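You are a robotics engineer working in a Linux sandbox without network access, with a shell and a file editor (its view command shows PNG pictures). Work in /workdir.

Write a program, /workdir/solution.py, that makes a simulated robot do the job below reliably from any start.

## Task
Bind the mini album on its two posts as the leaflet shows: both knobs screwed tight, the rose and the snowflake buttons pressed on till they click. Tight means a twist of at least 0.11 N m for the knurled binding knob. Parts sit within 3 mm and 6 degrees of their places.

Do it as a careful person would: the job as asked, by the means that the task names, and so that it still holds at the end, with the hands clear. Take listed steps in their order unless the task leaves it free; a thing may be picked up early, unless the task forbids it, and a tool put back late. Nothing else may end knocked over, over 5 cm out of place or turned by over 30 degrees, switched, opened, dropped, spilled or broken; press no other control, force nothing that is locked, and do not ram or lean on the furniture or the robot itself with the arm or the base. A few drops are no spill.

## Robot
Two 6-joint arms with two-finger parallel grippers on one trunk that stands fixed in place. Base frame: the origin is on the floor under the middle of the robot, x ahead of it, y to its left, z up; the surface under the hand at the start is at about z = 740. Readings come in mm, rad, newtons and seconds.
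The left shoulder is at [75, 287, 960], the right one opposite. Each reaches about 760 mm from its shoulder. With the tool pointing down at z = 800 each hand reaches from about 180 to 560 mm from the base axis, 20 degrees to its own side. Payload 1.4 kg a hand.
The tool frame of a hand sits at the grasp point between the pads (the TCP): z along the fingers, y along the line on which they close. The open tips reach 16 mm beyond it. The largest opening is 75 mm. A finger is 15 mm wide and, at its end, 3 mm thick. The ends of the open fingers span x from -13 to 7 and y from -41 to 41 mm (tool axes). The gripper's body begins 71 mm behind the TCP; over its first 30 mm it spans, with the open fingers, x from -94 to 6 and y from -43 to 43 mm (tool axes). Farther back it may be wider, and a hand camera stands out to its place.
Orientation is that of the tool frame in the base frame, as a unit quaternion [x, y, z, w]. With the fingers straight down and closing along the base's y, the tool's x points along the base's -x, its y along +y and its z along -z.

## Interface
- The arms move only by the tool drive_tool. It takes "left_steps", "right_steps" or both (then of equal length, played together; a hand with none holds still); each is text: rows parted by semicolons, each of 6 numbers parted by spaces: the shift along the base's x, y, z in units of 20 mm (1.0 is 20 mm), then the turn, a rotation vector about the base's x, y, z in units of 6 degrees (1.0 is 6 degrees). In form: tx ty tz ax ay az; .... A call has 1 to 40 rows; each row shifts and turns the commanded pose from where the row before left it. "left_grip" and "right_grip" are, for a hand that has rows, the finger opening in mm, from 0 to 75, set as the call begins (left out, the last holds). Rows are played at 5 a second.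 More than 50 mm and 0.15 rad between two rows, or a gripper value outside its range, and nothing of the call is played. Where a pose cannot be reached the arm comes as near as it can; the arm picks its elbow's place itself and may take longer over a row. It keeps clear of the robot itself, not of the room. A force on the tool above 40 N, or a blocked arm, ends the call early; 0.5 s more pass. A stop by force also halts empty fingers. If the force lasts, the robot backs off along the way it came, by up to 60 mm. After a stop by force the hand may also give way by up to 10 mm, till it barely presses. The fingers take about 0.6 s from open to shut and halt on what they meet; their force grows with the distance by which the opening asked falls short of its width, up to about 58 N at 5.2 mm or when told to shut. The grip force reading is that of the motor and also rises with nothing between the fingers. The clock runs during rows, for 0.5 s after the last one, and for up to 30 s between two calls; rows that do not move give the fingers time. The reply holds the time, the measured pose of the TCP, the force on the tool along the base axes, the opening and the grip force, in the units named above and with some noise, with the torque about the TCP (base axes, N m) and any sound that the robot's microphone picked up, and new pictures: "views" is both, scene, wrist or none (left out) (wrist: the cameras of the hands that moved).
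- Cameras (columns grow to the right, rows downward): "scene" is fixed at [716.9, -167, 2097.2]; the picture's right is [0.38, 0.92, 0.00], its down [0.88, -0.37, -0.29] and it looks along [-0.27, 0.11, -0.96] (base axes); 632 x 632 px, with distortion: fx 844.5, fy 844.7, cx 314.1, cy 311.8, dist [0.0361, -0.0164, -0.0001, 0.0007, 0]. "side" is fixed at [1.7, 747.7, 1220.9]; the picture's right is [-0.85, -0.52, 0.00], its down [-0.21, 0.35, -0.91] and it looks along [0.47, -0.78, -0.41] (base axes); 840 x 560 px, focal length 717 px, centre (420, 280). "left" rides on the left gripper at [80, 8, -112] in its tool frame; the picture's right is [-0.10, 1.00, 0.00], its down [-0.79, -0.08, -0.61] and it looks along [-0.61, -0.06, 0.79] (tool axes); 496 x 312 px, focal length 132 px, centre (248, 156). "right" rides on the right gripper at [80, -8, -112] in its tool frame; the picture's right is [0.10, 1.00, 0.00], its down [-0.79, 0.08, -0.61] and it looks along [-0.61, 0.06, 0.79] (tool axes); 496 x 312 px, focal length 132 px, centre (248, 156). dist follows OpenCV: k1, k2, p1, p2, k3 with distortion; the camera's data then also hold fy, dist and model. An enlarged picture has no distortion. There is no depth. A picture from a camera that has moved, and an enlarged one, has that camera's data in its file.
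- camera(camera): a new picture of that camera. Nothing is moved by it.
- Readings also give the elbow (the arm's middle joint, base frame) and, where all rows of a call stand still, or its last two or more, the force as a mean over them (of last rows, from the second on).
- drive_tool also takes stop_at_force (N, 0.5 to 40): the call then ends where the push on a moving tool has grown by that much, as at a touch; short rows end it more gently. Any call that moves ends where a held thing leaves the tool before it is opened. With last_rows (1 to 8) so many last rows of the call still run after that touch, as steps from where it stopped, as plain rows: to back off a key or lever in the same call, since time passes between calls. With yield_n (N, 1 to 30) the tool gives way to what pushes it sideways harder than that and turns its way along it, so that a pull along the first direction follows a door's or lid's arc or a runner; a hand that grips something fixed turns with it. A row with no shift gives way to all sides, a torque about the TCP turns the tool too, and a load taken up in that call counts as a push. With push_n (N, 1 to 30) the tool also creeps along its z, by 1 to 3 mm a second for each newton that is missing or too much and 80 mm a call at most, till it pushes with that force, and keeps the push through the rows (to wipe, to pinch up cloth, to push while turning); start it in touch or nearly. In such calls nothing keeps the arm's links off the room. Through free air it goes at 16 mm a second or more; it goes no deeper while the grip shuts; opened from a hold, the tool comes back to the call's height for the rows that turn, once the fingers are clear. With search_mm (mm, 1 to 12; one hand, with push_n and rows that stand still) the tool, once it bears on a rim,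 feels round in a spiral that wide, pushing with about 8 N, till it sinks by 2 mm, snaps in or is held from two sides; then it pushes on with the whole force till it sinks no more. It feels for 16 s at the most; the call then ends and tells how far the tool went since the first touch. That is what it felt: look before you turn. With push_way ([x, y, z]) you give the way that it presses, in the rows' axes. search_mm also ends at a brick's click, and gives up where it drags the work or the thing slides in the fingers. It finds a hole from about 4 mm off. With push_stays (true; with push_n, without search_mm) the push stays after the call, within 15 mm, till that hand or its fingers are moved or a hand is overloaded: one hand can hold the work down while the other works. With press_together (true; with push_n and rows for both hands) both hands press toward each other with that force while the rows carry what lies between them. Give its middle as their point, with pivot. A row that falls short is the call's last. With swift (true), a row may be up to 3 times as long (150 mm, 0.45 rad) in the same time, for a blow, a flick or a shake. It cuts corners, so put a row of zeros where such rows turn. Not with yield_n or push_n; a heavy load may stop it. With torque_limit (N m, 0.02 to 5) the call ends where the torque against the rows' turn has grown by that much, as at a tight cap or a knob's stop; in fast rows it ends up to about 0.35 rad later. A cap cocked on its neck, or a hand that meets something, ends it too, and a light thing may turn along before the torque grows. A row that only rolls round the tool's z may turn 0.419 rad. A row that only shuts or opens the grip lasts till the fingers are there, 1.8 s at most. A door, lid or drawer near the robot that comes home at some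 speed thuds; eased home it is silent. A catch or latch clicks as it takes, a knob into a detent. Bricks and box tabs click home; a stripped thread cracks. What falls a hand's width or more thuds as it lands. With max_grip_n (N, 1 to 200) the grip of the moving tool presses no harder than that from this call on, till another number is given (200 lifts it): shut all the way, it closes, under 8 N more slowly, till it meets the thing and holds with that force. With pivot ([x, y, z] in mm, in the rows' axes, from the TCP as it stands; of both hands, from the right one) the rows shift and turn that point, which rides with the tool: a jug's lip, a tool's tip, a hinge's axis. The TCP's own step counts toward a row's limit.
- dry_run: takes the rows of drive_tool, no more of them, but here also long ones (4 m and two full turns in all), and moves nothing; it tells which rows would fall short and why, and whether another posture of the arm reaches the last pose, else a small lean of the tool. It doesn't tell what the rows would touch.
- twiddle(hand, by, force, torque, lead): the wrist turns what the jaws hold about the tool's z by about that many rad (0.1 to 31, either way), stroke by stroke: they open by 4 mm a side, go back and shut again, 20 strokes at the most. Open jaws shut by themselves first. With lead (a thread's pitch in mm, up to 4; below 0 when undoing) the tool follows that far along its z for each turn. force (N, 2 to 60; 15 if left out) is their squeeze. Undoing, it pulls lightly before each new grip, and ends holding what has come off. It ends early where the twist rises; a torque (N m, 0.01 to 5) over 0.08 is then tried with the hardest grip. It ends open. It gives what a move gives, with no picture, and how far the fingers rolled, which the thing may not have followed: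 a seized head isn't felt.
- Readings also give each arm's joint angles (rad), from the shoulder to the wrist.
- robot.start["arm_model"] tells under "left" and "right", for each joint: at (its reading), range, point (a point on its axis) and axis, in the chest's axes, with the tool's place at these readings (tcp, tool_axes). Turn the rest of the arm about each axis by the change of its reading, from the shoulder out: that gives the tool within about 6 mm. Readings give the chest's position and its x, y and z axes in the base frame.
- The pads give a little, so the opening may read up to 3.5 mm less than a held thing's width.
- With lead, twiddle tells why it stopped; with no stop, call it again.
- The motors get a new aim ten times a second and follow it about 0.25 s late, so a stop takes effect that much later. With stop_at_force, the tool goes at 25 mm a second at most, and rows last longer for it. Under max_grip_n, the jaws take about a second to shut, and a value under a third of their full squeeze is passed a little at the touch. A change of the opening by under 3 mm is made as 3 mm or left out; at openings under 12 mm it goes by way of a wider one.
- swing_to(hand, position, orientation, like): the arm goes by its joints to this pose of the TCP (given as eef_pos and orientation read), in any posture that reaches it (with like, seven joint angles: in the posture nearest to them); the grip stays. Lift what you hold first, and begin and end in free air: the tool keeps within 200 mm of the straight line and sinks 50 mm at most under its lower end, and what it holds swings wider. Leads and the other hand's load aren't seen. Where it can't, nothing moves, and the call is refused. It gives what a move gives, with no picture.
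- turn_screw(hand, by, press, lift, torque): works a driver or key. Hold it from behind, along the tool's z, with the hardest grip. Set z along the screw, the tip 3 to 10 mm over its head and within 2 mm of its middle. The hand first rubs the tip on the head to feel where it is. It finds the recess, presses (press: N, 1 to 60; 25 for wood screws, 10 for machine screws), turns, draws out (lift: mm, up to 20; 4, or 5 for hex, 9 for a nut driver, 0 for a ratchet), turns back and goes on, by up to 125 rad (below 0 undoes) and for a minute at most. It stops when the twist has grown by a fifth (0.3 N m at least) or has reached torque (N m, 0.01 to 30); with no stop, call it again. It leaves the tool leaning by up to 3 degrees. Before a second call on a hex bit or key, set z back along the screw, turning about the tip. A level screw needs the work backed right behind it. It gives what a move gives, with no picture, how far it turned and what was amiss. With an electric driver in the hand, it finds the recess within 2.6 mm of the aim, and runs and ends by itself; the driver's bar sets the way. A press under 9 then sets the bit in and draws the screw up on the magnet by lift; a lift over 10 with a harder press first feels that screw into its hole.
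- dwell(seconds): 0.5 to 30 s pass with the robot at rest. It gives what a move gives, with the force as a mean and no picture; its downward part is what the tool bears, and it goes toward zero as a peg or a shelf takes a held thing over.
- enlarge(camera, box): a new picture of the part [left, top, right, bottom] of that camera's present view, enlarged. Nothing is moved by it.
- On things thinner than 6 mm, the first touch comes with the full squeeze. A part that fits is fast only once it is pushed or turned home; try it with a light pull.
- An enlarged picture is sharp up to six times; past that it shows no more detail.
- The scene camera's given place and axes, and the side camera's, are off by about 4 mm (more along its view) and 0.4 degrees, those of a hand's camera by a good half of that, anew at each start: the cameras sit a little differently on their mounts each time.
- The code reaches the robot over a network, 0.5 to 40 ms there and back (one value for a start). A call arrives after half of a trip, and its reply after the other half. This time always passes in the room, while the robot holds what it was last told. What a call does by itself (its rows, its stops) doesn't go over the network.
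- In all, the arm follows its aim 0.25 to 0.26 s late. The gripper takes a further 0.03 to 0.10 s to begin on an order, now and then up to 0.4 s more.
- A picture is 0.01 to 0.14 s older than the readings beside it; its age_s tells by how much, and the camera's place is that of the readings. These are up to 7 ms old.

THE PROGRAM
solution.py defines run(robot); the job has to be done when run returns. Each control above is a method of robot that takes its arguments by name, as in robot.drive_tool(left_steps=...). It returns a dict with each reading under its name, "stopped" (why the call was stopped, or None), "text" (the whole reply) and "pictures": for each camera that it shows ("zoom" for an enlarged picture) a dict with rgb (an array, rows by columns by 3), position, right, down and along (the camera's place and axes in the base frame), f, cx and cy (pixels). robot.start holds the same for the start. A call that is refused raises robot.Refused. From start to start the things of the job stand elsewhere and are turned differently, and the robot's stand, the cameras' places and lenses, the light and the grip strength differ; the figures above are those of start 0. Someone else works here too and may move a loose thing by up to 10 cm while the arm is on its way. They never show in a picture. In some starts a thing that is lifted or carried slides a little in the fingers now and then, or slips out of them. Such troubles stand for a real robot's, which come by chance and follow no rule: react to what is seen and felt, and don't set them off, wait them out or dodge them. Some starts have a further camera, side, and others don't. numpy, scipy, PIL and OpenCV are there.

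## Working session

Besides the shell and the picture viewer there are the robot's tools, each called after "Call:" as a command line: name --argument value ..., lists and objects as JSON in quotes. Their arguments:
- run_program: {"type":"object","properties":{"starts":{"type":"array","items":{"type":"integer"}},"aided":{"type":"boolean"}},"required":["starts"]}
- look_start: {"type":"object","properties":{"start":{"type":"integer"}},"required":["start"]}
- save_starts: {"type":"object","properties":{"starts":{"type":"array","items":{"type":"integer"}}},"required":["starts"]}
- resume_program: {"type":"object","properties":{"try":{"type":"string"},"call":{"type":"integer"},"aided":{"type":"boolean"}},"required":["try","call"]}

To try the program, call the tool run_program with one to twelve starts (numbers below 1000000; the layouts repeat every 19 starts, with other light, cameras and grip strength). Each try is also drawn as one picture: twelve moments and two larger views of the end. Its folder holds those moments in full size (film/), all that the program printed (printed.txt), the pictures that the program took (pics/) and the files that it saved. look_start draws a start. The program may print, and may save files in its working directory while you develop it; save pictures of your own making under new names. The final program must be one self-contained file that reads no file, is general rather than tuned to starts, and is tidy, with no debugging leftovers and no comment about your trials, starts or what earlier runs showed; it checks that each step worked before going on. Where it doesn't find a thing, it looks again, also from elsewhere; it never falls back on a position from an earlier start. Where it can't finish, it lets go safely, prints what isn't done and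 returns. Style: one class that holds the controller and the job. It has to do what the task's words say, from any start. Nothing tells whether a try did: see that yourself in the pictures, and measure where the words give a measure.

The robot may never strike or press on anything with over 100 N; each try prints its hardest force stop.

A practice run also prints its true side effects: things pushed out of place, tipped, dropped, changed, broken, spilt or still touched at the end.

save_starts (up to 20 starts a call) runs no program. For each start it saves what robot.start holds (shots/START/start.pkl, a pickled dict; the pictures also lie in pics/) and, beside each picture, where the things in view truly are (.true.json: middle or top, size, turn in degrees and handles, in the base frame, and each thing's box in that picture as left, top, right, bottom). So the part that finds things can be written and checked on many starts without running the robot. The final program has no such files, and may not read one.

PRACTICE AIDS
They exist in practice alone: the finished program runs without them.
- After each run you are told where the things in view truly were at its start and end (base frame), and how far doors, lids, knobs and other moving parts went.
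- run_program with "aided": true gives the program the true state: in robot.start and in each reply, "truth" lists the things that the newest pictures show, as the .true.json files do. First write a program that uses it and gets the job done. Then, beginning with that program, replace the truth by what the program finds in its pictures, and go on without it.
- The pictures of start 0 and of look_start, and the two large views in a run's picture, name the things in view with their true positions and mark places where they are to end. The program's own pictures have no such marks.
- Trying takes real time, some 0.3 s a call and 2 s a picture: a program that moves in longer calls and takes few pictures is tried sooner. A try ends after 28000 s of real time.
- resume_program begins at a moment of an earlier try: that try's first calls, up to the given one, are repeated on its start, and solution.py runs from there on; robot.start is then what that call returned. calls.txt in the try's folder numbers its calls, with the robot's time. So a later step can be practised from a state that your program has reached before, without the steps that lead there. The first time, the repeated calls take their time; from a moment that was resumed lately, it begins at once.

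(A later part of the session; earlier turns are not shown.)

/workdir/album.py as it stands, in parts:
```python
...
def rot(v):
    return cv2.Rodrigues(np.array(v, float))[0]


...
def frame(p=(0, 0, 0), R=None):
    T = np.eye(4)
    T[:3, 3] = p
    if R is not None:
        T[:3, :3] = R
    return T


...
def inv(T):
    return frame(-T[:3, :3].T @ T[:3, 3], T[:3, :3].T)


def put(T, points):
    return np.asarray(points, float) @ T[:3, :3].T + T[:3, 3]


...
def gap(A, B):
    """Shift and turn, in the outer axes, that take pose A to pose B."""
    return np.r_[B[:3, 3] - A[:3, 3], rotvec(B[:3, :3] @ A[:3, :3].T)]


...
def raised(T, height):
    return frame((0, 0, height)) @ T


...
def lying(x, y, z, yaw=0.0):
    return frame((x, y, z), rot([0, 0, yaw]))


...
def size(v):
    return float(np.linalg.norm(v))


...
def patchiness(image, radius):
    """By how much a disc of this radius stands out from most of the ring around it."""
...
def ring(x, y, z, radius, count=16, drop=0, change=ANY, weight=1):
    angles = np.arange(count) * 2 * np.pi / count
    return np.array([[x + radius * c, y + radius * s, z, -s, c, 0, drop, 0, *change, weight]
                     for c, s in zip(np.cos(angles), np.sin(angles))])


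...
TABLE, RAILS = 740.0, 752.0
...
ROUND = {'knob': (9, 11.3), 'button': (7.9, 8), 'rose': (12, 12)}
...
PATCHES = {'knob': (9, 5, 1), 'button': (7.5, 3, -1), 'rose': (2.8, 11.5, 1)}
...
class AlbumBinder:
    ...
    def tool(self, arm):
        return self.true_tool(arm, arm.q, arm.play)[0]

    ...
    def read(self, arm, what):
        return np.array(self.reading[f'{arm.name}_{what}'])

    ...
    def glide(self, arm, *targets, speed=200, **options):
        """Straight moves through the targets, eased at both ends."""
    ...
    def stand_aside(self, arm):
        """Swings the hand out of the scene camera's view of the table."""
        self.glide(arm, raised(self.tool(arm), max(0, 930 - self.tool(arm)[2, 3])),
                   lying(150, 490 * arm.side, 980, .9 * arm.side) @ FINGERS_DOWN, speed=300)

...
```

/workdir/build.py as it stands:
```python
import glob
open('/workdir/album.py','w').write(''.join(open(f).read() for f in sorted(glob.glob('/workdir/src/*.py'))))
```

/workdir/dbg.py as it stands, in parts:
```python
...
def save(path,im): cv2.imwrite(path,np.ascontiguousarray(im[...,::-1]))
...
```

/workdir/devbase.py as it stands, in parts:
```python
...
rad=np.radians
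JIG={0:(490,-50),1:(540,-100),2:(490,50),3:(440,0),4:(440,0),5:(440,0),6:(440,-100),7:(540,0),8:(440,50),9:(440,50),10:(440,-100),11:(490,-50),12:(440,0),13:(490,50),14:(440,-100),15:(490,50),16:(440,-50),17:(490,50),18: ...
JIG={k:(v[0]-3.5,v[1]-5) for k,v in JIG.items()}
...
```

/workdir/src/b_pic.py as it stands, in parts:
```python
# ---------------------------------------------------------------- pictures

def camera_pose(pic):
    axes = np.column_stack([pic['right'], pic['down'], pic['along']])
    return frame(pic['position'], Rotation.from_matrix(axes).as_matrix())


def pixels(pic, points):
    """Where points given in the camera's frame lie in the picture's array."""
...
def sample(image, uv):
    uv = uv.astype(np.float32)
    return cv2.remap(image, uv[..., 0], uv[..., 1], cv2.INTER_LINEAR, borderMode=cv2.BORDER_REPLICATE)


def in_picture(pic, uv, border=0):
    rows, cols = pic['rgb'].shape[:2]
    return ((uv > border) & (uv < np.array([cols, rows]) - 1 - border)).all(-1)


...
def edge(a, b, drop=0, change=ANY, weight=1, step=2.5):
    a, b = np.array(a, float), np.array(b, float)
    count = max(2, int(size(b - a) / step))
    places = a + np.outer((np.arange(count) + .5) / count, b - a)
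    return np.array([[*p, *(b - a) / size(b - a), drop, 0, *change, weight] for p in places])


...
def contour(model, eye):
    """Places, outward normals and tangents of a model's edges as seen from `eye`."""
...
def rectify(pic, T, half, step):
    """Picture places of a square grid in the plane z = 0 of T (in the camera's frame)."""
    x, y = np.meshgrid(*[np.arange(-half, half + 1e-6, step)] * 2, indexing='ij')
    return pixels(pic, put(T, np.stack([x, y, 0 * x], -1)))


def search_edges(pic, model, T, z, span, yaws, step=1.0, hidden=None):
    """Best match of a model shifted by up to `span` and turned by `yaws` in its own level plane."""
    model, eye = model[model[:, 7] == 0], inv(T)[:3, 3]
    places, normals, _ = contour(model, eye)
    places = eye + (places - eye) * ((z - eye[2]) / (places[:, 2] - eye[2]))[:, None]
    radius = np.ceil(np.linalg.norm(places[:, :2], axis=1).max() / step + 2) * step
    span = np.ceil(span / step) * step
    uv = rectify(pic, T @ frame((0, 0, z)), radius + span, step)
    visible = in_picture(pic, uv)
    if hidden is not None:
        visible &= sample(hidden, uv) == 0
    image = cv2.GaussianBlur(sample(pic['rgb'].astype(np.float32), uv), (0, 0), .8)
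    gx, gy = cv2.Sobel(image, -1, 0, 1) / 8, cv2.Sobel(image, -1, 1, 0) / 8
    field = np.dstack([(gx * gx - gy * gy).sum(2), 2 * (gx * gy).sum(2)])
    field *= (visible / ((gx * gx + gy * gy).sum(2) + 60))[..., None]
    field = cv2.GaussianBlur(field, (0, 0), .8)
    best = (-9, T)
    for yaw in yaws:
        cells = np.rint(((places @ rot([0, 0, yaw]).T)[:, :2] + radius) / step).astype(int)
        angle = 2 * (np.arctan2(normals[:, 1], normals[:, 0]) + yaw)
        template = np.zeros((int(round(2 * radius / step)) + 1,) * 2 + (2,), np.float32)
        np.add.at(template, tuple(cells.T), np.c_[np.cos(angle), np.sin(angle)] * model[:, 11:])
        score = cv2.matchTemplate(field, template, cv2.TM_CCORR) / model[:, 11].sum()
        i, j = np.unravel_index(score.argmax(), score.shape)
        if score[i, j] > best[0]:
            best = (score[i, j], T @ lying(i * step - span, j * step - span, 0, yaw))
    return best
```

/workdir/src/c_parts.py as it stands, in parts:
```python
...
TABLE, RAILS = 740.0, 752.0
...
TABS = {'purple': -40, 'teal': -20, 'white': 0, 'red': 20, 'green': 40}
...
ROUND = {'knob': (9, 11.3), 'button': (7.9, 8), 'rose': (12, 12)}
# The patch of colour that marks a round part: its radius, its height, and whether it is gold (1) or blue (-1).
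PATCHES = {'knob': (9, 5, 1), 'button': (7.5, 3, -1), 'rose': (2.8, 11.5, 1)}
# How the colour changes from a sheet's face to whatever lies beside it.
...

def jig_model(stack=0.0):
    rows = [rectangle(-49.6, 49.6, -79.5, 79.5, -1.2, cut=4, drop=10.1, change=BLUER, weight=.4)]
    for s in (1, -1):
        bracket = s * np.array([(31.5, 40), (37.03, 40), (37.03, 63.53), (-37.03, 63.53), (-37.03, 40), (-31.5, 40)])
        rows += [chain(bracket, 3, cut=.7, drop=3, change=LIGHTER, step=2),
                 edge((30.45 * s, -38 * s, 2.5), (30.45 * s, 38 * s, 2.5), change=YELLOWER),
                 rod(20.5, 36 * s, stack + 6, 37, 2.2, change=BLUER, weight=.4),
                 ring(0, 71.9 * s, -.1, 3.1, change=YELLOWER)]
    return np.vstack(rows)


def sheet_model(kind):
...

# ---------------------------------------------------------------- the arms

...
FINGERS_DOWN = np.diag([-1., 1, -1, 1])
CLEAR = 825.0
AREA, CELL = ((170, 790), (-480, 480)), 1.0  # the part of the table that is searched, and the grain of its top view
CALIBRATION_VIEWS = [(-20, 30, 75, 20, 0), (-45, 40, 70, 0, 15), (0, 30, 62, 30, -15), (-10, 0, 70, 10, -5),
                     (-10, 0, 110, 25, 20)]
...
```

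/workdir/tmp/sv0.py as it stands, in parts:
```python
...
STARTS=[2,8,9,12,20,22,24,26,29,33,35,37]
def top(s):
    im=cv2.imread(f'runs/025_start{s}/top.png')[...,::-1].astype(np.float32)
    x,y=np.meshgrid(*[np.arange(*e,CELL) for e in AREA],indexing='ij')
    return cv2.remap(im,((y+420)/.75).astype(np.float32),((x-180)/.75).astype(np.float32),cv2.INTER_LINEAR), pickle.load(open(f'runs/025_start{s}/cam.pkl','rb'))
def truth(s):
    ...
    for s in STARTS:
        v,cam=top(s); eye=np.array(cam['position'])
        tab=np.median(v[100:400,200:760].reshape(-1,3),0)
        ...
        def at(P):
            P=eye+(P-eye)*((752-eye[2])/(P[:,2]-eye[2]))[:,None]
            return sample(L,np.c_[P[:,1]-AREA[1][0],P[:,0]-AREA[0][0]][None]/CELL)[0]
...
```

```bash
cd /workdir && python - <<'E'
import re
p='src/b_pic.py'; s=open(p).read()
old=s[s.index('def search_edges('):]
new='''def edge_field(image, visible=1):
    """The direction of a picture's edges, as vectors at twice their angle that are about one long on a clear edge."""
    image = cv2.GaussianBlur(image, (0, 0), .8)
    gx, gy = cv2.Sobel(image, -1, 0, 1) / 8, cv2.Sobel(image, -1, 1, 0) / 8
    field = np.dstack([(gx * gx - gy * gy).sum(2), 2 * (gx * gy).sum(2)])
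    field *= (visible / ((gx * gx + gy * gy).sum(2) + 60))[..., None]
    return cv2.GaussianBlur(field, (0, 0), .8)


def edge_template(places, normals, weights, yaw, radius):
    """What edge_field shows of a turned model, given in cells."""
    cells = np.rint((places @ rot([0, 0, yaw]).T)[:, :2] + radius).astype(int)
    angle = 2 * (np.arctan2(normals[:, 1], normals[:, 0]) + yaw)
    template = np.zeros((2 * radius + 1,) * 2 + (2,), np.float32)
    np.add.at(template, tuple(cells.T), np.c_[np.cos(angle), np.sin(angle)] * weights[:, None] / weights.sum())
    return template


def search_edges(pic, model, T, z, span, yaws, step=1.0, hidden=None):
    """Best match of a model shifted by up to `span` and turned by `yaws` in its own level plane."""
    model, eye = model[model[:, 7] == 0], inv(T)[:3, 3]
    places, normals, _ = contour(model, eye)
    places = (eye + (places - eye) * ((z - eye[2]) / (places[:, 2] - eye[2]))[:, None]) / step
    radius, span = int(np.linalg.norm(places[:, :2], axis=1).max()) + 3, int(np.ceil(span / step))
    uv = rectify(pic, T @ frame((0, 0, z)), (radius + span) * step, step)
    visible = in_picture(pic, uv)
    if hidden is not None:
        visible &= sample(hidden, uv) == 0
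    field, best = edge_field(sample(pic['rgb'].astype(np.float32), uv), visible), (-9, T)
    for yaw in yaws:
        score = cv2.matchTemplate(field, edge_template(places, normals, model[:, 11], yaw, radius), cv2.TM_CCORR)
        i, j = np.unravel_index(score.argmax(), score.shape)
        if score[i, j] > best[0]:
            best = (score[i, j], T @ lying((i - span) * step, (j - span) * step, 0, yaw))
    return best


def peaks(score, apart, count):
    """The cells of the highest scores that lie at least so far apart."""
    score, cells = score.astype(np.float32), []
    for _ in range(count):
        cells.append(np.unravel_index(score.argmax(), score.shape))
        cv2.circle(score, tuple(map(int, cells[-1][::-1])), apart, -9, -1)
    return cells
'''
open(p,'w').write(s.replace(old,new))
p='src/c_parts.py'; s=open(p).read()
s=s.replace("AREA, CELL = ((170, 790), (-480, 480)), 1.0  # the part of the table that is searched, and the grain of its top view\n","")
s=s.replace('''

def jig_model(''','''# Colours against the table's, as the logarithms of red over green, of blue over green, and of green.
TINTS = {'purple': (.2, .6, -.6), 'teal': (-.7, .1, -.05), 'white': (-.03, .03, .25), 'red': (.75, .15, -.8),
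         'green': (-.4, -.28, -.27), 'cover': (-.12, .44, -.66), 'jig': (-.1, .4, -.66), 'spacer': (.26, -.28, -.55)}
AREA = np.array([(170, 790), (-480, 480)])  # where things are looked for, in x and in y


def jig_model(''',1)
open(p,'w').write(s)
E
cat > src/g_scene.py <<'E'

    # ------------------------------------------------------------ looking with the scene camera

    def stand_aside(self, arm, place):
        """Swings the hand out of the scene camera's view of the table."""
        x, y, z, yaw = place
        self.glide(arm, raised(self.tool(arm), max(0, 930 - self.tool(arm)[2, 3])),
                   lying(x, y * arm.side, z, yaw * arm.side) @ FINGERS_DOWN, speed=300)

    def top_view(self):
        """The table as from straight above at the height of the racks, one cell to the millimetre."""
        whole = self.robot.start['pictures']['scene']
        x, y = np.meshgrid(np.arange(*AREA[0]), np.arange(*AREA[1]), indexing='ij')
        points = put(inv(camera_pose(whole)), np.stack([x, y, 0 * x + RAILS], -1))
        rgb, seen = np.zeros(x.shape + (3,), np.float32), in_picture(whole, pixels(whole, points), 1)
        for rows, cols in product(*[np.array_split(np.arange(n), parts) for n, parts in zip(x.shape, (2, 3))]):
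            tile = np.ix_(rows, cols)
            uv = pixels(whole, points[tile][seen[tile]])
            if len(uv) > 100:
                box = np.clip([uv.min(0) - 8, uv.max(0) + 8], 0, whole['rgb'].shape[1::-1]).astype(int).ravel().tolist()
                pic = self.robot.enlarge(camera='scene', box=box)['pictures']['zoom']
                rgb[tile] = sample(pic['rgb'], pixels(pic, points[tile]))
        return TopView(rgb * seen[..., None], np.array(whole['position']))
E
cat > src/c_top.py <<'E'
# ---------------------------------------------------------------- finding things in the top view


def TopView(rgb, eye):
    table = np.median(rgb[120:380, 200:760][rgb[120:380, 200:760].any(2)], 0)
    tint = np.log((cv2.GaussianBlur(rgb, (0, 0), .7) + 12) / (table + 12)).astype(np.float32)
    tint[..., ::2] -= tint[..., 1:2]
    return SimpleNamespace(rgb=rgb, eye=eye, tint=tint[..., (0, 2, 1)], edges=edge_field(rgb))


def under(view, cell, z):
    """The x and y of what a cell of the top view shows, if that is at the height z."""
    seen = np.r_[AREA[:, 0] + cell, RAILS]
    return (seen + (view.eye - seen) * (z - RAILS) / (view.eye[2] - RAILS))[:2]


def find_flat(view, kind, yaws, count, allowed=1):
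    """The best places for the jig or a kind of sheet, by outline and colour, each with its score."""
    model = jig_model() if kind == 'jig' else sheet_model(kind)
    model = model[model[:, 7] == 0]
    spread = (.07, .07, .13) if kind == 'white' else (.16, .16, .25)
    likeness = np.exp(-(((view.tint - TINTS[kind]) / spread) ** 2).sum(2) / 2).astype(np.float32)
    radius = int(np.linalg.norm(model[:, :2], axis=1).max()) + 9
    field = np.pad(np.dstack([view.edges, likeness]), ((radius, radius), (radius, radius), (0, 0)))
    grid, half = np.mgrid[-radius:radius + 1, -radius:radius + 1], {'jig': (30, 57), 'spacer': (8, 55)}.get(kind, (25, 55))
    scores = []
    for yaw in yaws:
        x, y = np.einsum('ji,jmn->imn', rot([0, 0, yaw])[:2, :2], grid)
        beyond = np.maximum(np.abs(x) - half[0], np.abs(y) - half[1])
        face, around = (beyond < -1) & ((x > 7) | (np.abs(y) > 46) | (kind not in TABS)), (beyond > 2) & (beyond < 8)
        template = np.dstack([edge_template(model[:, :3], np.cross(model[:, 3:6], (0, 0, 1)), model[:, 11], yaw, radius),
                              face / face.sum() - around / around.sum()]).astype(np.float32)
        scores.append(cv2.matchTemplate(field, template, cv2.TM_CCORR).astype(np.float16))
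    score, best = np.max(scores, 0) * allowed, np.argmax(scores, 0)
    return [(float(score[cell]), lying(*under(view, cell, RAILS + 2), RAILS, yaws[best[cell]]))
            for cell in peaks(score, 30, count)]
E
python - <<'E'
# keep the order of the pieces: top-view helpers come after the parts, before the arms
s=open('/workdir/src/c_parts.py').read()
i=s.index('# ---------------------------------------------------------------- the arms')
open('/workdir/src/c_parts.py','w').write(s[:i].rstrip('\n')+'\n\n\n')
open('/workdir/src/c_ugrips.py','w').write('\n\n'+s[i:])
E
python build.py
sed -i "s/np.arange(\*e,CELL)/np.arange(*e)/; s/\/CELL//" tmp/sv0.py
cat > tmp/sv1.py <<'E'
from sv0 import *
import time
for s in STARTS:
    t0=time.time(); v,cam=top(s); V=TopView(v,np.array(cam['position'])); tr=truth(s)+[('jig',lying(*JIG[s%19],752))]
    out=[]
    for k in ['jig','purple','teal','white','red','green','cover','spacer']:
        n=5 if k=='spacer' else 1
        r=find_flat(V,k,rad(np.arange(-30,31,3)),n+1)
        errs=[min((gap(T,P) for kk,T in tr if kk==k),key=lambda g:size(g[:2])) for sc,P in r[:n]]
        out.append('%s %.2f/%.2f e%.0f,%.0f'%(k[:3],r[n-1][0],r[n][0],max(size(e[:2]) for e in errs),max(abs(np.degrees(e[5])) for e in errs)))
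    print(s,'%.0fs'%(time.time()-t0),' | '.join(out))
E
PYTHONPATH=tmp python tmp/sv1.py
```

```text
Traceback (most recent call last):
  File "/workdir/tmp/sv1.py", line 1, in <module>
    from sv0 import *
  File "/workdir/tmp/sv0.py", line 2, in <module>
    from devbase import *
  File "/workdir/devbase.py", line 1, in <module>
    from album import *
  File "/workdir/album.py", line 5, in <module>
    import cv2
ModuleNotFoundError: No module named 'cv2'
```

```bash
cd /workdir && echo $PYTHONPATH; python tmp/sv1.py
```

```text
2 43s jig 1.58/0.79 e3,0 | pur 1.54/0.73 e3,0 | tea 1.47/0.75 e3,1 | whi 1.32/0.72 e4,1 | red 1.37/0.74 e3,0 | gre 1.48/0.74 e3,1 | cov 1.56/0.98 e3,1 | spa 1.47/1.03 e1,1
8 43s jig 1.40/0.64 e5,0 | pur 1.40/0.74 e5,1 | tea 1.47/0.70 e5,0 | whi 1.46/0.99 e6,1 | red 1.35/0.73 e4,1 | gre 1.39/0.74 e6,0 | cov 1.43/0.91 e5,1 | spa 1.50/0.97 e7,1
9 48s jig 1.52/0.79 e13,0 | pur 1.53/0.78 e12,1 | tea 1.49/0.79 e12,1 | whi 1.51/0.76 e11,0 | red 1.48/0.79 e12,1 | gre 1.41/0.77 e11,1 | cov 1.57/0.93 e12,0 | spa 1.49/0.98 e13,1
12 32s jig 1.22/0.69 e9,0 | pur 1.29/0.74 e10,1 | tea 1.35/0.73 e11,0 | whi 1.39/0.93 e10,1 | red 1.20/0.73 e11,1 | gre 1.41/0.73 e10,0 | cov 1.42/0.96 e9,1 | spa 1.47/1.01 e9,1
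20 42s jig 1.54/0.87 e12,0 | pur 1.49/0.76 e13,1 | tea 1.54/0.75 e12,0 | whi 1.51/0.77 e12,1 | red 1.37/0.77 e12,1 | gre 1.50/0.77 e12,0 | cov 1.52/0.92 e12,1 | spa 1.41/0.98 e11,1
22 39s jig 1.59/0.76 e2,0 | pur 1.55/0.75 e1,2 | tea 1.55/0.75 e2,0 | whi 1.51/0.80 e1,1 | red 1.42/0.74 e2,2 | gre 1.44/0.76 e1,0 | cov 1.45/0.90 e1,1 | spa 1.47/0.96 e5,1
24 40s jig 1.58/0.77 e3,0 | pur 1.58/0.73 e3,0 | tea 1.55/0.71 e4,1 | whi 1.47/0.77 e3,1 | red 1.48/0.72 e5,0 | gre 1.46/0.74 e4,1 | cov 1.52/0.88 e3,1 | spa 1.43/0.95 e4,2
26 47s jig 1.58/0.77 e5,0 | pur 1.49/0.72 e9,0 | tea 1.39/0.74 e7,1 | whi 1.44/0.79 e7,0 | red 1.41/0.74 e7,0 | gre 1.45/0.72 e9,1 | cov 1.50/0.87 e6,0 | spa 1.48/0.97 e4,1
29 35s jig 1.59/0.82 e2,0 | pur 1.53/0.71 e5,1 | tea 1.46/0.68 e3,0 | whi 1.40/0.80 e3,2 | red 1.40/0.70 e6,1 | gre 1.43/0.73 e4,1 | cov 1.44/0.89 e3,2 | spa 1.41/0.95 e2,1
33 42s jig 1.52/0.85 e3,0 | pur 1.55/0.74 e2,1 | tea 1.55/0.71 e3,0 | whi 1.50/0.77 e2,1 | red 1.39/0.75 e3,1 | gre 1.40/0.75 e2,1 | cov 1.49/0.91 e2,1 | spa 1.36/0.94 e3,1
35 40s jig 1.64/0.73 e6,0 | pur 1.50/0.74 e4,0 | tea 1.47/0.76 e5,1 | whi 1.29/0.64 e5,0 | red 1.40/0.76 e5,0 | gre 1.39/0.74 e4,1 | cov 1.48/0.88 e6,0 | spa 1.45/0.93 e8,1
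37 46s jig 1.57/0.74 e7,0 | pur 1.57/0.72 e9,0 | tea 1.50/0.74 e7,1 | whi 1.51/0.80 e8,0 | red 1.48/0.73 e9,0 | gre 1.41/0.73 e10,2 | cov 1.50/0.86 e8,0 | spa 1.43/0.97 e9,1
```

```bash
cd /workdir && cat > tmp/sv2.py <<'E'
from sv0 import *
rows=[]
for s in STARTS:
    v,cam=top(s); eye=np.array(cam['position']); row=[]
    for k,T in sorted(truth(s),key=lambda t:t[0]):
        if k in ROUND:
            P=T[:3,3]+(0,0,7); P=eye+(P-eye)*(752-eye[2])/(P[2]-eye[2])
            c=P[:2]-AREA[:,0]
            row.append(cv2.resize(cv2.getRectSubPix(v,(56,56),(float(c[1]),float(c[0]))),None,fx=2.5,fy=2.5,interpolation=cv2.INTER_CUBIC))
    rows.append(np.vstack(row))
save('tmp/m.jpg',np.clip(np.hstack(rows),0,255).astype(np.uint8))
E
python tmp/sv2.py
```

```text
(no output)
```

View /workdir/tmp/m.jpg

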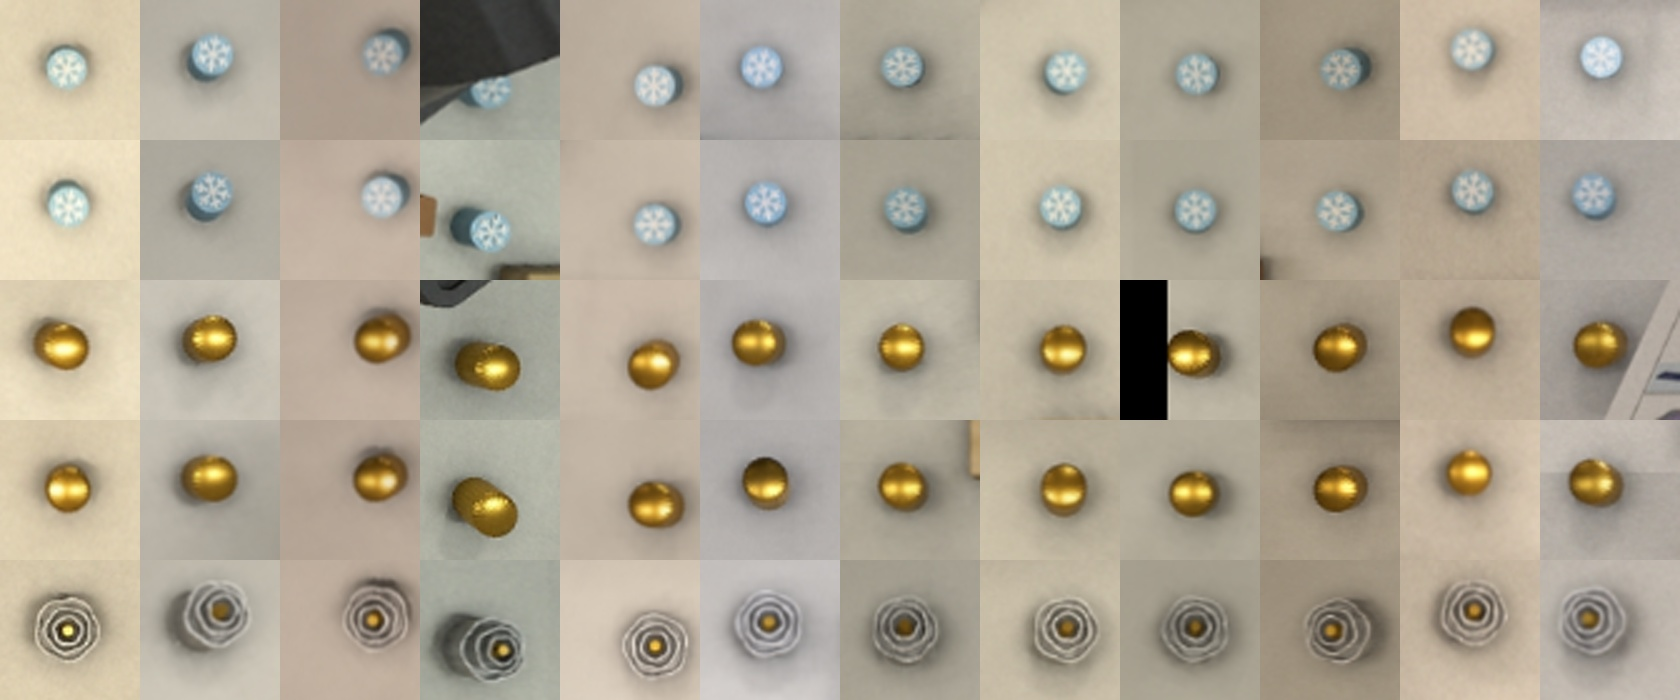

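```bash
cd /workdir && cat >> src/c_top.py <<'E'


def find_round(view, kind, count, ground=False):
    """The best places for a kind of round part, by its patch of colour, its rim and the bare ground around it."""
    radius, height, sign = PATCHES[kind]
    plain = (np.abs(view.tint) < (.09, .09, .6)).all(2) & (np.linalg.norm(view.edges, axis=2) < .2)
    plain = cv2.morphologyEx(plain.astype(np.uint8), cv2.MORPH_OPEN, np.ones((7, 7), np.uint8))
    _, labels, stats, _ = cv2.connectedComponentsWithStats(plain)
    bare = ((stats[labels, cv2.CC_STAT_AREA] > 4000) & (plain > 0) | ground).astype(np.float32)
    reach = np.hypot(*np.mgrid[-26:27, -26:27]) - ROUND[kind][0]
    around = ((reach > 6) & (reach < 14)).astype(np.float32)
    rims = np.vstack([ring(0, 0, 0, r, 48) for r in ((5, 7, 9, 11) if kind == 'rose' else (ROUND[kind][0],))])
    template = edge_template(rims[:, :3], rims[:, :3], rims[:, 11], 0, 13)
    rim = cv2.matchTemplate(np.pad(view.edges, ((13, 13), (13, 13), (0, 0))), template, cv2.TM_CCORR)
    patch = patchiness(sign * (view.tint[..., 0] - view.tint[..., 1]), radius)
    terms = np.array([np.tanh(patch / {'knob': .7, 'button': .15, 'rose': .3}[kind]), rim,
                      np.minimum(cv2.filter2D(bare, -1, around / around.sum()) * 2.5, 1)])
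    score = np.maximum(terms, 0).prod(0)
    return [(float(score[cell]), frame((*under(view, cell, TABLE + max(height, 6)), TABLE)), terms[:,cell[0],cell[1]]) for cell in peaks(score, 15, count)]
E
python build.py
cat > tmp/sv3.py <<'E'
from sv0 import *
import time
for s in STARTS:
    t0=time.time(); v,cam=top(s); V=TopView(v,np.array(cam['position'])); tr=truth(s)
    print(s)
    for k in ['knob','button','rose']:
        n=1 if k=='rose' else 2
        r=find_round(V,k,n+1)
        errs=[min((size(gap(T,P)[:2]) for kk,T in tr if kk==k)) for sc,P,_ in r]
        print('  ',k,*['%.2f %s e%.0f%s'%(x[0],x[2],e,np.round(x[1][:2,3]) if e>20 else '') for x,e in zip(r,errs)],sep=' | ')
E
python tmp/sv3.py
```

```text
2
   | knob | 0.65 [0.79 0.82 1.  ] e1 | 0.57 [0.77 0.74 1.  ] e3 | 0.16 [0.37 0.44 0.99] e213[519. 189.]
   | button | 0.64 [0.85 0.76 1.  ] e2 | 0.64 [0.85 0.74 1.  ] e1 | 0.21 [0.78 0.3  0.93] e513[376. 262.]
   | rose | 0.49 [0.81 0.6  1.  ] e2 | 0.34 [0.78 0.44 1.  ] e71[ 366. -260.]
8
   | knob | 0.68 [0.85 0.8  1.  ] e5 | 0.67 [0.87 0.77 1.  ] e4 | 0.22 [0.37 0.58 1.  ] e345[318.  10.]
   | button | 0.55 [0.74 0.74 1.  ] e7 | 0.45 [0.72 0.62 1.  ] e7 | 0.28 [0.91 0.42 0.72] e517[500. 255.]
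   | rose | 0.53 [0.99 0.53 1.  ] e5 | 0.25 [0.66 0.38 1.  ] e338[ 566. -234.]
9
   | knob | 0.64 [0.84 0.76 1.  ] e11 | 0.63 [0.82 0.77 1.  ] e11 | 0.17 [0.37 0.46 1.  ] e102[277. -19.]
   | button | 0.58 [0.79 0.73 1.  ] e14 | 0.41 [0.68 0.61 1.  ] e14 | 0.37 [0.97 0.4  0.95] e488[541. 255.]
   | rose | 0.47 [0.99 0.48 1.  ] e12 | 0.29 [0.75 0.39 1.  ] e163[ 248. -187.]
12
   | knob | 0.61 [0.83 0.73 1.  ] e11 | 0.59 [0.82 0.72 1.  ] e9 | 0.25 [0.6  0.41 1.  ] e12
   | button | 0.41 [0.85 0.49 1.  ] e10 | 0.37 [0.88 0.42 1.  ] e457[414. 359.] | 0.27 [0.72 0.38 1.  ] e9
   | rose | 0.55 [0.98 0.56 1.  ] e8 | 0.08 [0.72 0.19 0.61] e519[412. 338.]
20
   | knob | 0.71 [0.85 0.83 1.  ] e10 | 0.67 [0.87 0.77 1.  ] e10 | 0.19 [0.5  0.55 0.68] e497[412. 316.]
   | button | 0.58 [0.79 0.74 1.  ] e12 | 0.56 [0.74 0.76 1.  ] e12 | 0.27 [0.96 0.39 0.72] e336[645.   6.]
   | rose | 0.53 [0.99 0.54 1.  ] e13 | 0.18 [0.65 0.27 1.  ] e339[ 644. -111.]
22
   | knob | 0.74 [0.89 0.84 1.  ] e5 | 0.72 [0.89 0.81 1.  ] e8 | 0.18 [0.37 0.48 0.99] e333[288. 242.]
   | button | 0.60 [0.75 0.81 1.  ] e4 | 0.60 [0.8  0.76 1.  ] e3 | 0.25 [0.82 0.41 0.73] e291[529. 199.]
   | rose | 0.51 [0.98 0.51 1.  ] e2 | 0.12 [0.36 0.34 1.  ] e427[ 550. -299.]
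24
   | knob | 0.73 [0.89 0.82 1.  ] e4 | 0.72 [0.86 0.83 1.  ] e4 | 0.18 [0.4  0.45 1.  ] e327[304. 276.]
   | button | 0.58 [0.79 0.74 1.  ] e3 | 0.53 [0.81 0.66 1.  ] e2 | 0.22 [0.88 0.31 0.81] e332[423. 203.]
   | rose | 0.46 [1.   0.47 1.  ] e2 | 0.22 [0.65 0.34 1.  ] e299[553.  60.]
26
   | knob | 0.72 [0.85 0.84 1.  ] e5 | 0.69 [0.88 0.78 1.  ] e6 | 0.17 [0.37 0.47 0.95] e339[402. 259.]
   | button | 0.59 [0.8  0.74 1.  ] e5 | 0.55 [0.79 0.7  1.  ] e7 | 0.19 [0.92 0.38 0.55] e291[650. 198.]
   | rose | 0.52 [0.99 0.52 1.  ] e6 | 0.25 [0.77 0.32 1.  ] e137[455. -72.]
29
   | knob | 0.72 [0.87 0.82 1.  ] e1 | 0.63 [0.86 0.76 0.96] e1 | 0.16 [0.35 0.52 0.9 ] e352[273. -84.]
   | button | 0.62 [0.81 0.76 1.  ] e2 | 0.57 [0.8  0.71 1.  ] e3 | 0.24 [0.91 0.37 0.72] e301[539. 101.]
   | rose | 0.49 [0.99 0.5  1.  ] e2 | 0.16 [0.45 0.36 1.  ] e349[ 407. -408.]
33
   | knob | 0.73 [0.89 0.82 1.  ] e2 | 0.72 [0.88 0.81 1.  ] e2 | 0.22 [0.57 0.56 0.68] e511[300. 306.]
   | button | 0.55 [0.79 0.7  1.  ] e2 | 0.50 [0.75 0.66 1.  ] e4 | 0.32 [0.92 0.39 0.9 ] e355[542.  97.]
   | rose | 0.47 [0.99 0.47 1.  ] e5 | 0.13 [0.52 0.26 1.  ] e347[ 556. -128.]
35
   | knob | 0.76 [0.88 0.86 1.  ] e9 | 0.70 [0.85 0.82 1.  ] e7 | 0.15 [0.38 0.49 0.85] e276[299. 196.]
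   | button | 0.61 [0.83 0.74 1.  ] e8 | 0.58 [0.77 0.76 1.  ] e8 | 0.17 [0.9  0.32 0.6 ] e345[490.  58.]
   | rose | 0.47 [0.99 0.48 1.  ] e6 | 0.27 [0.81 0.33 1.  ] e245[540. -72.]
37
   | knob | 0.71 [0.9  0.79 1.  ] e6 | 0.67 [0.88 0.76 1.  ] e9 | 0.16 [0.36 0.52 0.87] e108[ 390. -303.]
   | button | 0.60 [0.73 0.83 0.99] e6 | 0.51 [0.76 0.68 1.  ] e9 | 0.19 [0.81 0.34 0.7 ] e238[377. 194.]
   | rose | 0.52 [0.99 0.53 1.  ] e7 | 0.13 [0.4  0.33 1.  ] e99[ 488. -259.]
```

```bash
cd /workdir && python - <<'E'
p='src/c_top.py'; s=open(p).read()
i=s.index("    patch = patchiness(sign")
s=s[:i]+'''    patch = np.tanh(patchiness(sign * (view.tint[..., 0] - view.tint[..., 1]), radius) / contrast)
    hue = np.linalg.norm(cv2.GaussianBlur(view.tint, (0, 0), ROUND[kind][0] / 2)[..., :2] - TINTS[kind], axis=2)
    score = (np.maximum(patch, 0) * np.maximum(rim, 0) * np.exp(-(hue / (.12 + contrast / 3)) ** 4)
             * np.minimum(cv2.filter2D(bare, -1, around / around.sum()) * 2.5, 1))
    return [(float(score[cell]), frame((*under(view, cell, TABLE + max(height, 6)), TABLE)))
            for cell in peaks(score, 18, count)]
'''
s=s.replace("radius, height, sign = PATCHES[kind]","radius, height, sign, contrast = PATCHES[kind]")
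open(p,'w').write(s)
p='src/c_parts.py'; s=open(p).read()
s=s.replace("""its radius, its height, and whether it is gold (1) or blue (-1).
PATCHES = {'knob': (9, 5, 1), 'button': (7.5, 3, -1), 'rose': (2.8, 11.5, 1)}""","""its radius and height, gold (1) or blue (-1), and its contrast.
PATCHES = {'knob': (9, 5, 1, .7), 'button': (7.5, 3, -1, .15), 'rose': (2.8, 11.5, 1, .3)}""")
s=s.replace("'spacer': (.26, -.28, -.55)}","'spacer': (.26, -.28, -.55),\n         'knob': (.17, -.6), 'button': (-.11, .07), 'rose': (.01, -.04)}")
open(p,'w').write(s)
p='src/f_round.py'; s=open(p).read()
s=s.replace("radius, height, sign = PATCHES","radius, height, sign, _ = PATCHES")
open(p,'w').write(s)
E
python build.py
cat > tmp/sv3.py <<'E'
from sv0 import *
import time
for s in STARTS:
    t0=time.time(); v,cam=top(s); V=TopView(v,np.array(cam['position'])); tr=truth(s); out=[]
    for k in ['knob','button','rose']:
        n=1 if k=='rose' else 2
        r=find_round(V,k,n+1)
        errs=[min((size(gap(T,P)[:2]) for kk,T in tr if kk==k)) for sc,P in r]
        out+=[k]+['%.2f e%.0f%s'%(x[0],e,np.round(x[1][:2,3]) if e>20 else '') for x,e in zip(r,errs)]
    print(s,*out,sep=' | ')
E
python tmp/sv3.py
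```

```text
2 | knob | 0.65 e1 | 0.57 e3 | 0.05 e220[ 564. -155.] | button | 0.64 e2 | 0.63 e1 | 0.10 e516[322. 254.] | rose | 0.49 e2 | 0.07 e442[516. 184.]
8 | knob | 0.67 e5 | 0.66 e5 | 0.04 e188[473. -66.] | button | 0.55 e7 | 0.45 e7 | 0.21 e429[599.  99.] | rose | 0.53 e5 | 0.12 e232[277. 230.]
9 | knob | 0.64 e11 | 0.63 e11 | 0.05 e311[538. -59.] | button | 0.57 e14 | 0.41 e14 | 0.08 e496[365. 259.] | rose | 0.47 e12 | 0.04 e308[ 524. -217.]
12 | knob | 0.59 e11 | 0.58 e9 | 0.13 e696[320. 384.] | button | 0.40 e10 | 0.27 e9 | 0.03 e387[653. 167.] | rose | 0.55 e8 | 0.03 e444[514. 206.]
20 | knob | 0.71 e10 | 0.66 e10 | 0.19 e497[412. 316.] | button | 0.58 e12 | 0.56 e12 | 0.08 e352[473. 108.] | rose | 0.53 e13 | 0.05 e300[ 424. -228.]
22 | knob | 0.74 e5 | 0.71 e8 | 0.06 e504[298. 413.] | button | 0.60 e4 | 0.60 e3 | 0.02 e68[599. -44.] | rose | 0.51 e2 | 0.06 e278[549. -94.]
24 | knob | 0.71 e4 | 0.71 e4 | 0.07 e177[ 372. -244.] | button | 0.58 e3 | 0.53 e2 | 0.09 e326[369. 206.] | rose | 0.46 e2 | 0.06 e338[573. -96.]
26 | knob | 0.72 e5 | 0.69 e6 | 0.09 e493[401. 414.] | button | 0.59 e5 | 0.55 e7 | 0.01 e330[698. -92.] | rose | 0.52 e6 | 0.07 e385[405. 394.]
29 | knob | 0.71 e1 | 0.62 e1 | 0.06 e96[ 439. -325.] | button | 0.62 e2 | 0.57 e3 | 0.09 e220[361. 101.] | rose | 0.49 e2 | 0.05 e447[340. 356.]
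33 | knob | 0.71 e2 | 0.70 e2 | 0.21 e511[300. 306.] | button | 0.55 e2 | 0.50 e4 | 0.08 e292[365.  99.] | rose | 0.47 e5 | 0.05 e526[554.  86.]
35 | knob | 0.75 e9 | 0.69 e7 | 0.10 e457[292. 377.] | button | 0.61 e8 | 0.58 e8 | 0.02 e343[489.  56.] | rose | 0.47 e6 | 0.08 e418[327. 400.]
37 | knob | 0.68 e6 | 0.66 e9 | 0.05 e86[ 556. -204.] | button | 0.60 e6 | 0.51 e9 | 0.08 e269[322. 186.] | rose | 0.52 e7 | 0.06 e274[ 603. -115.]
```

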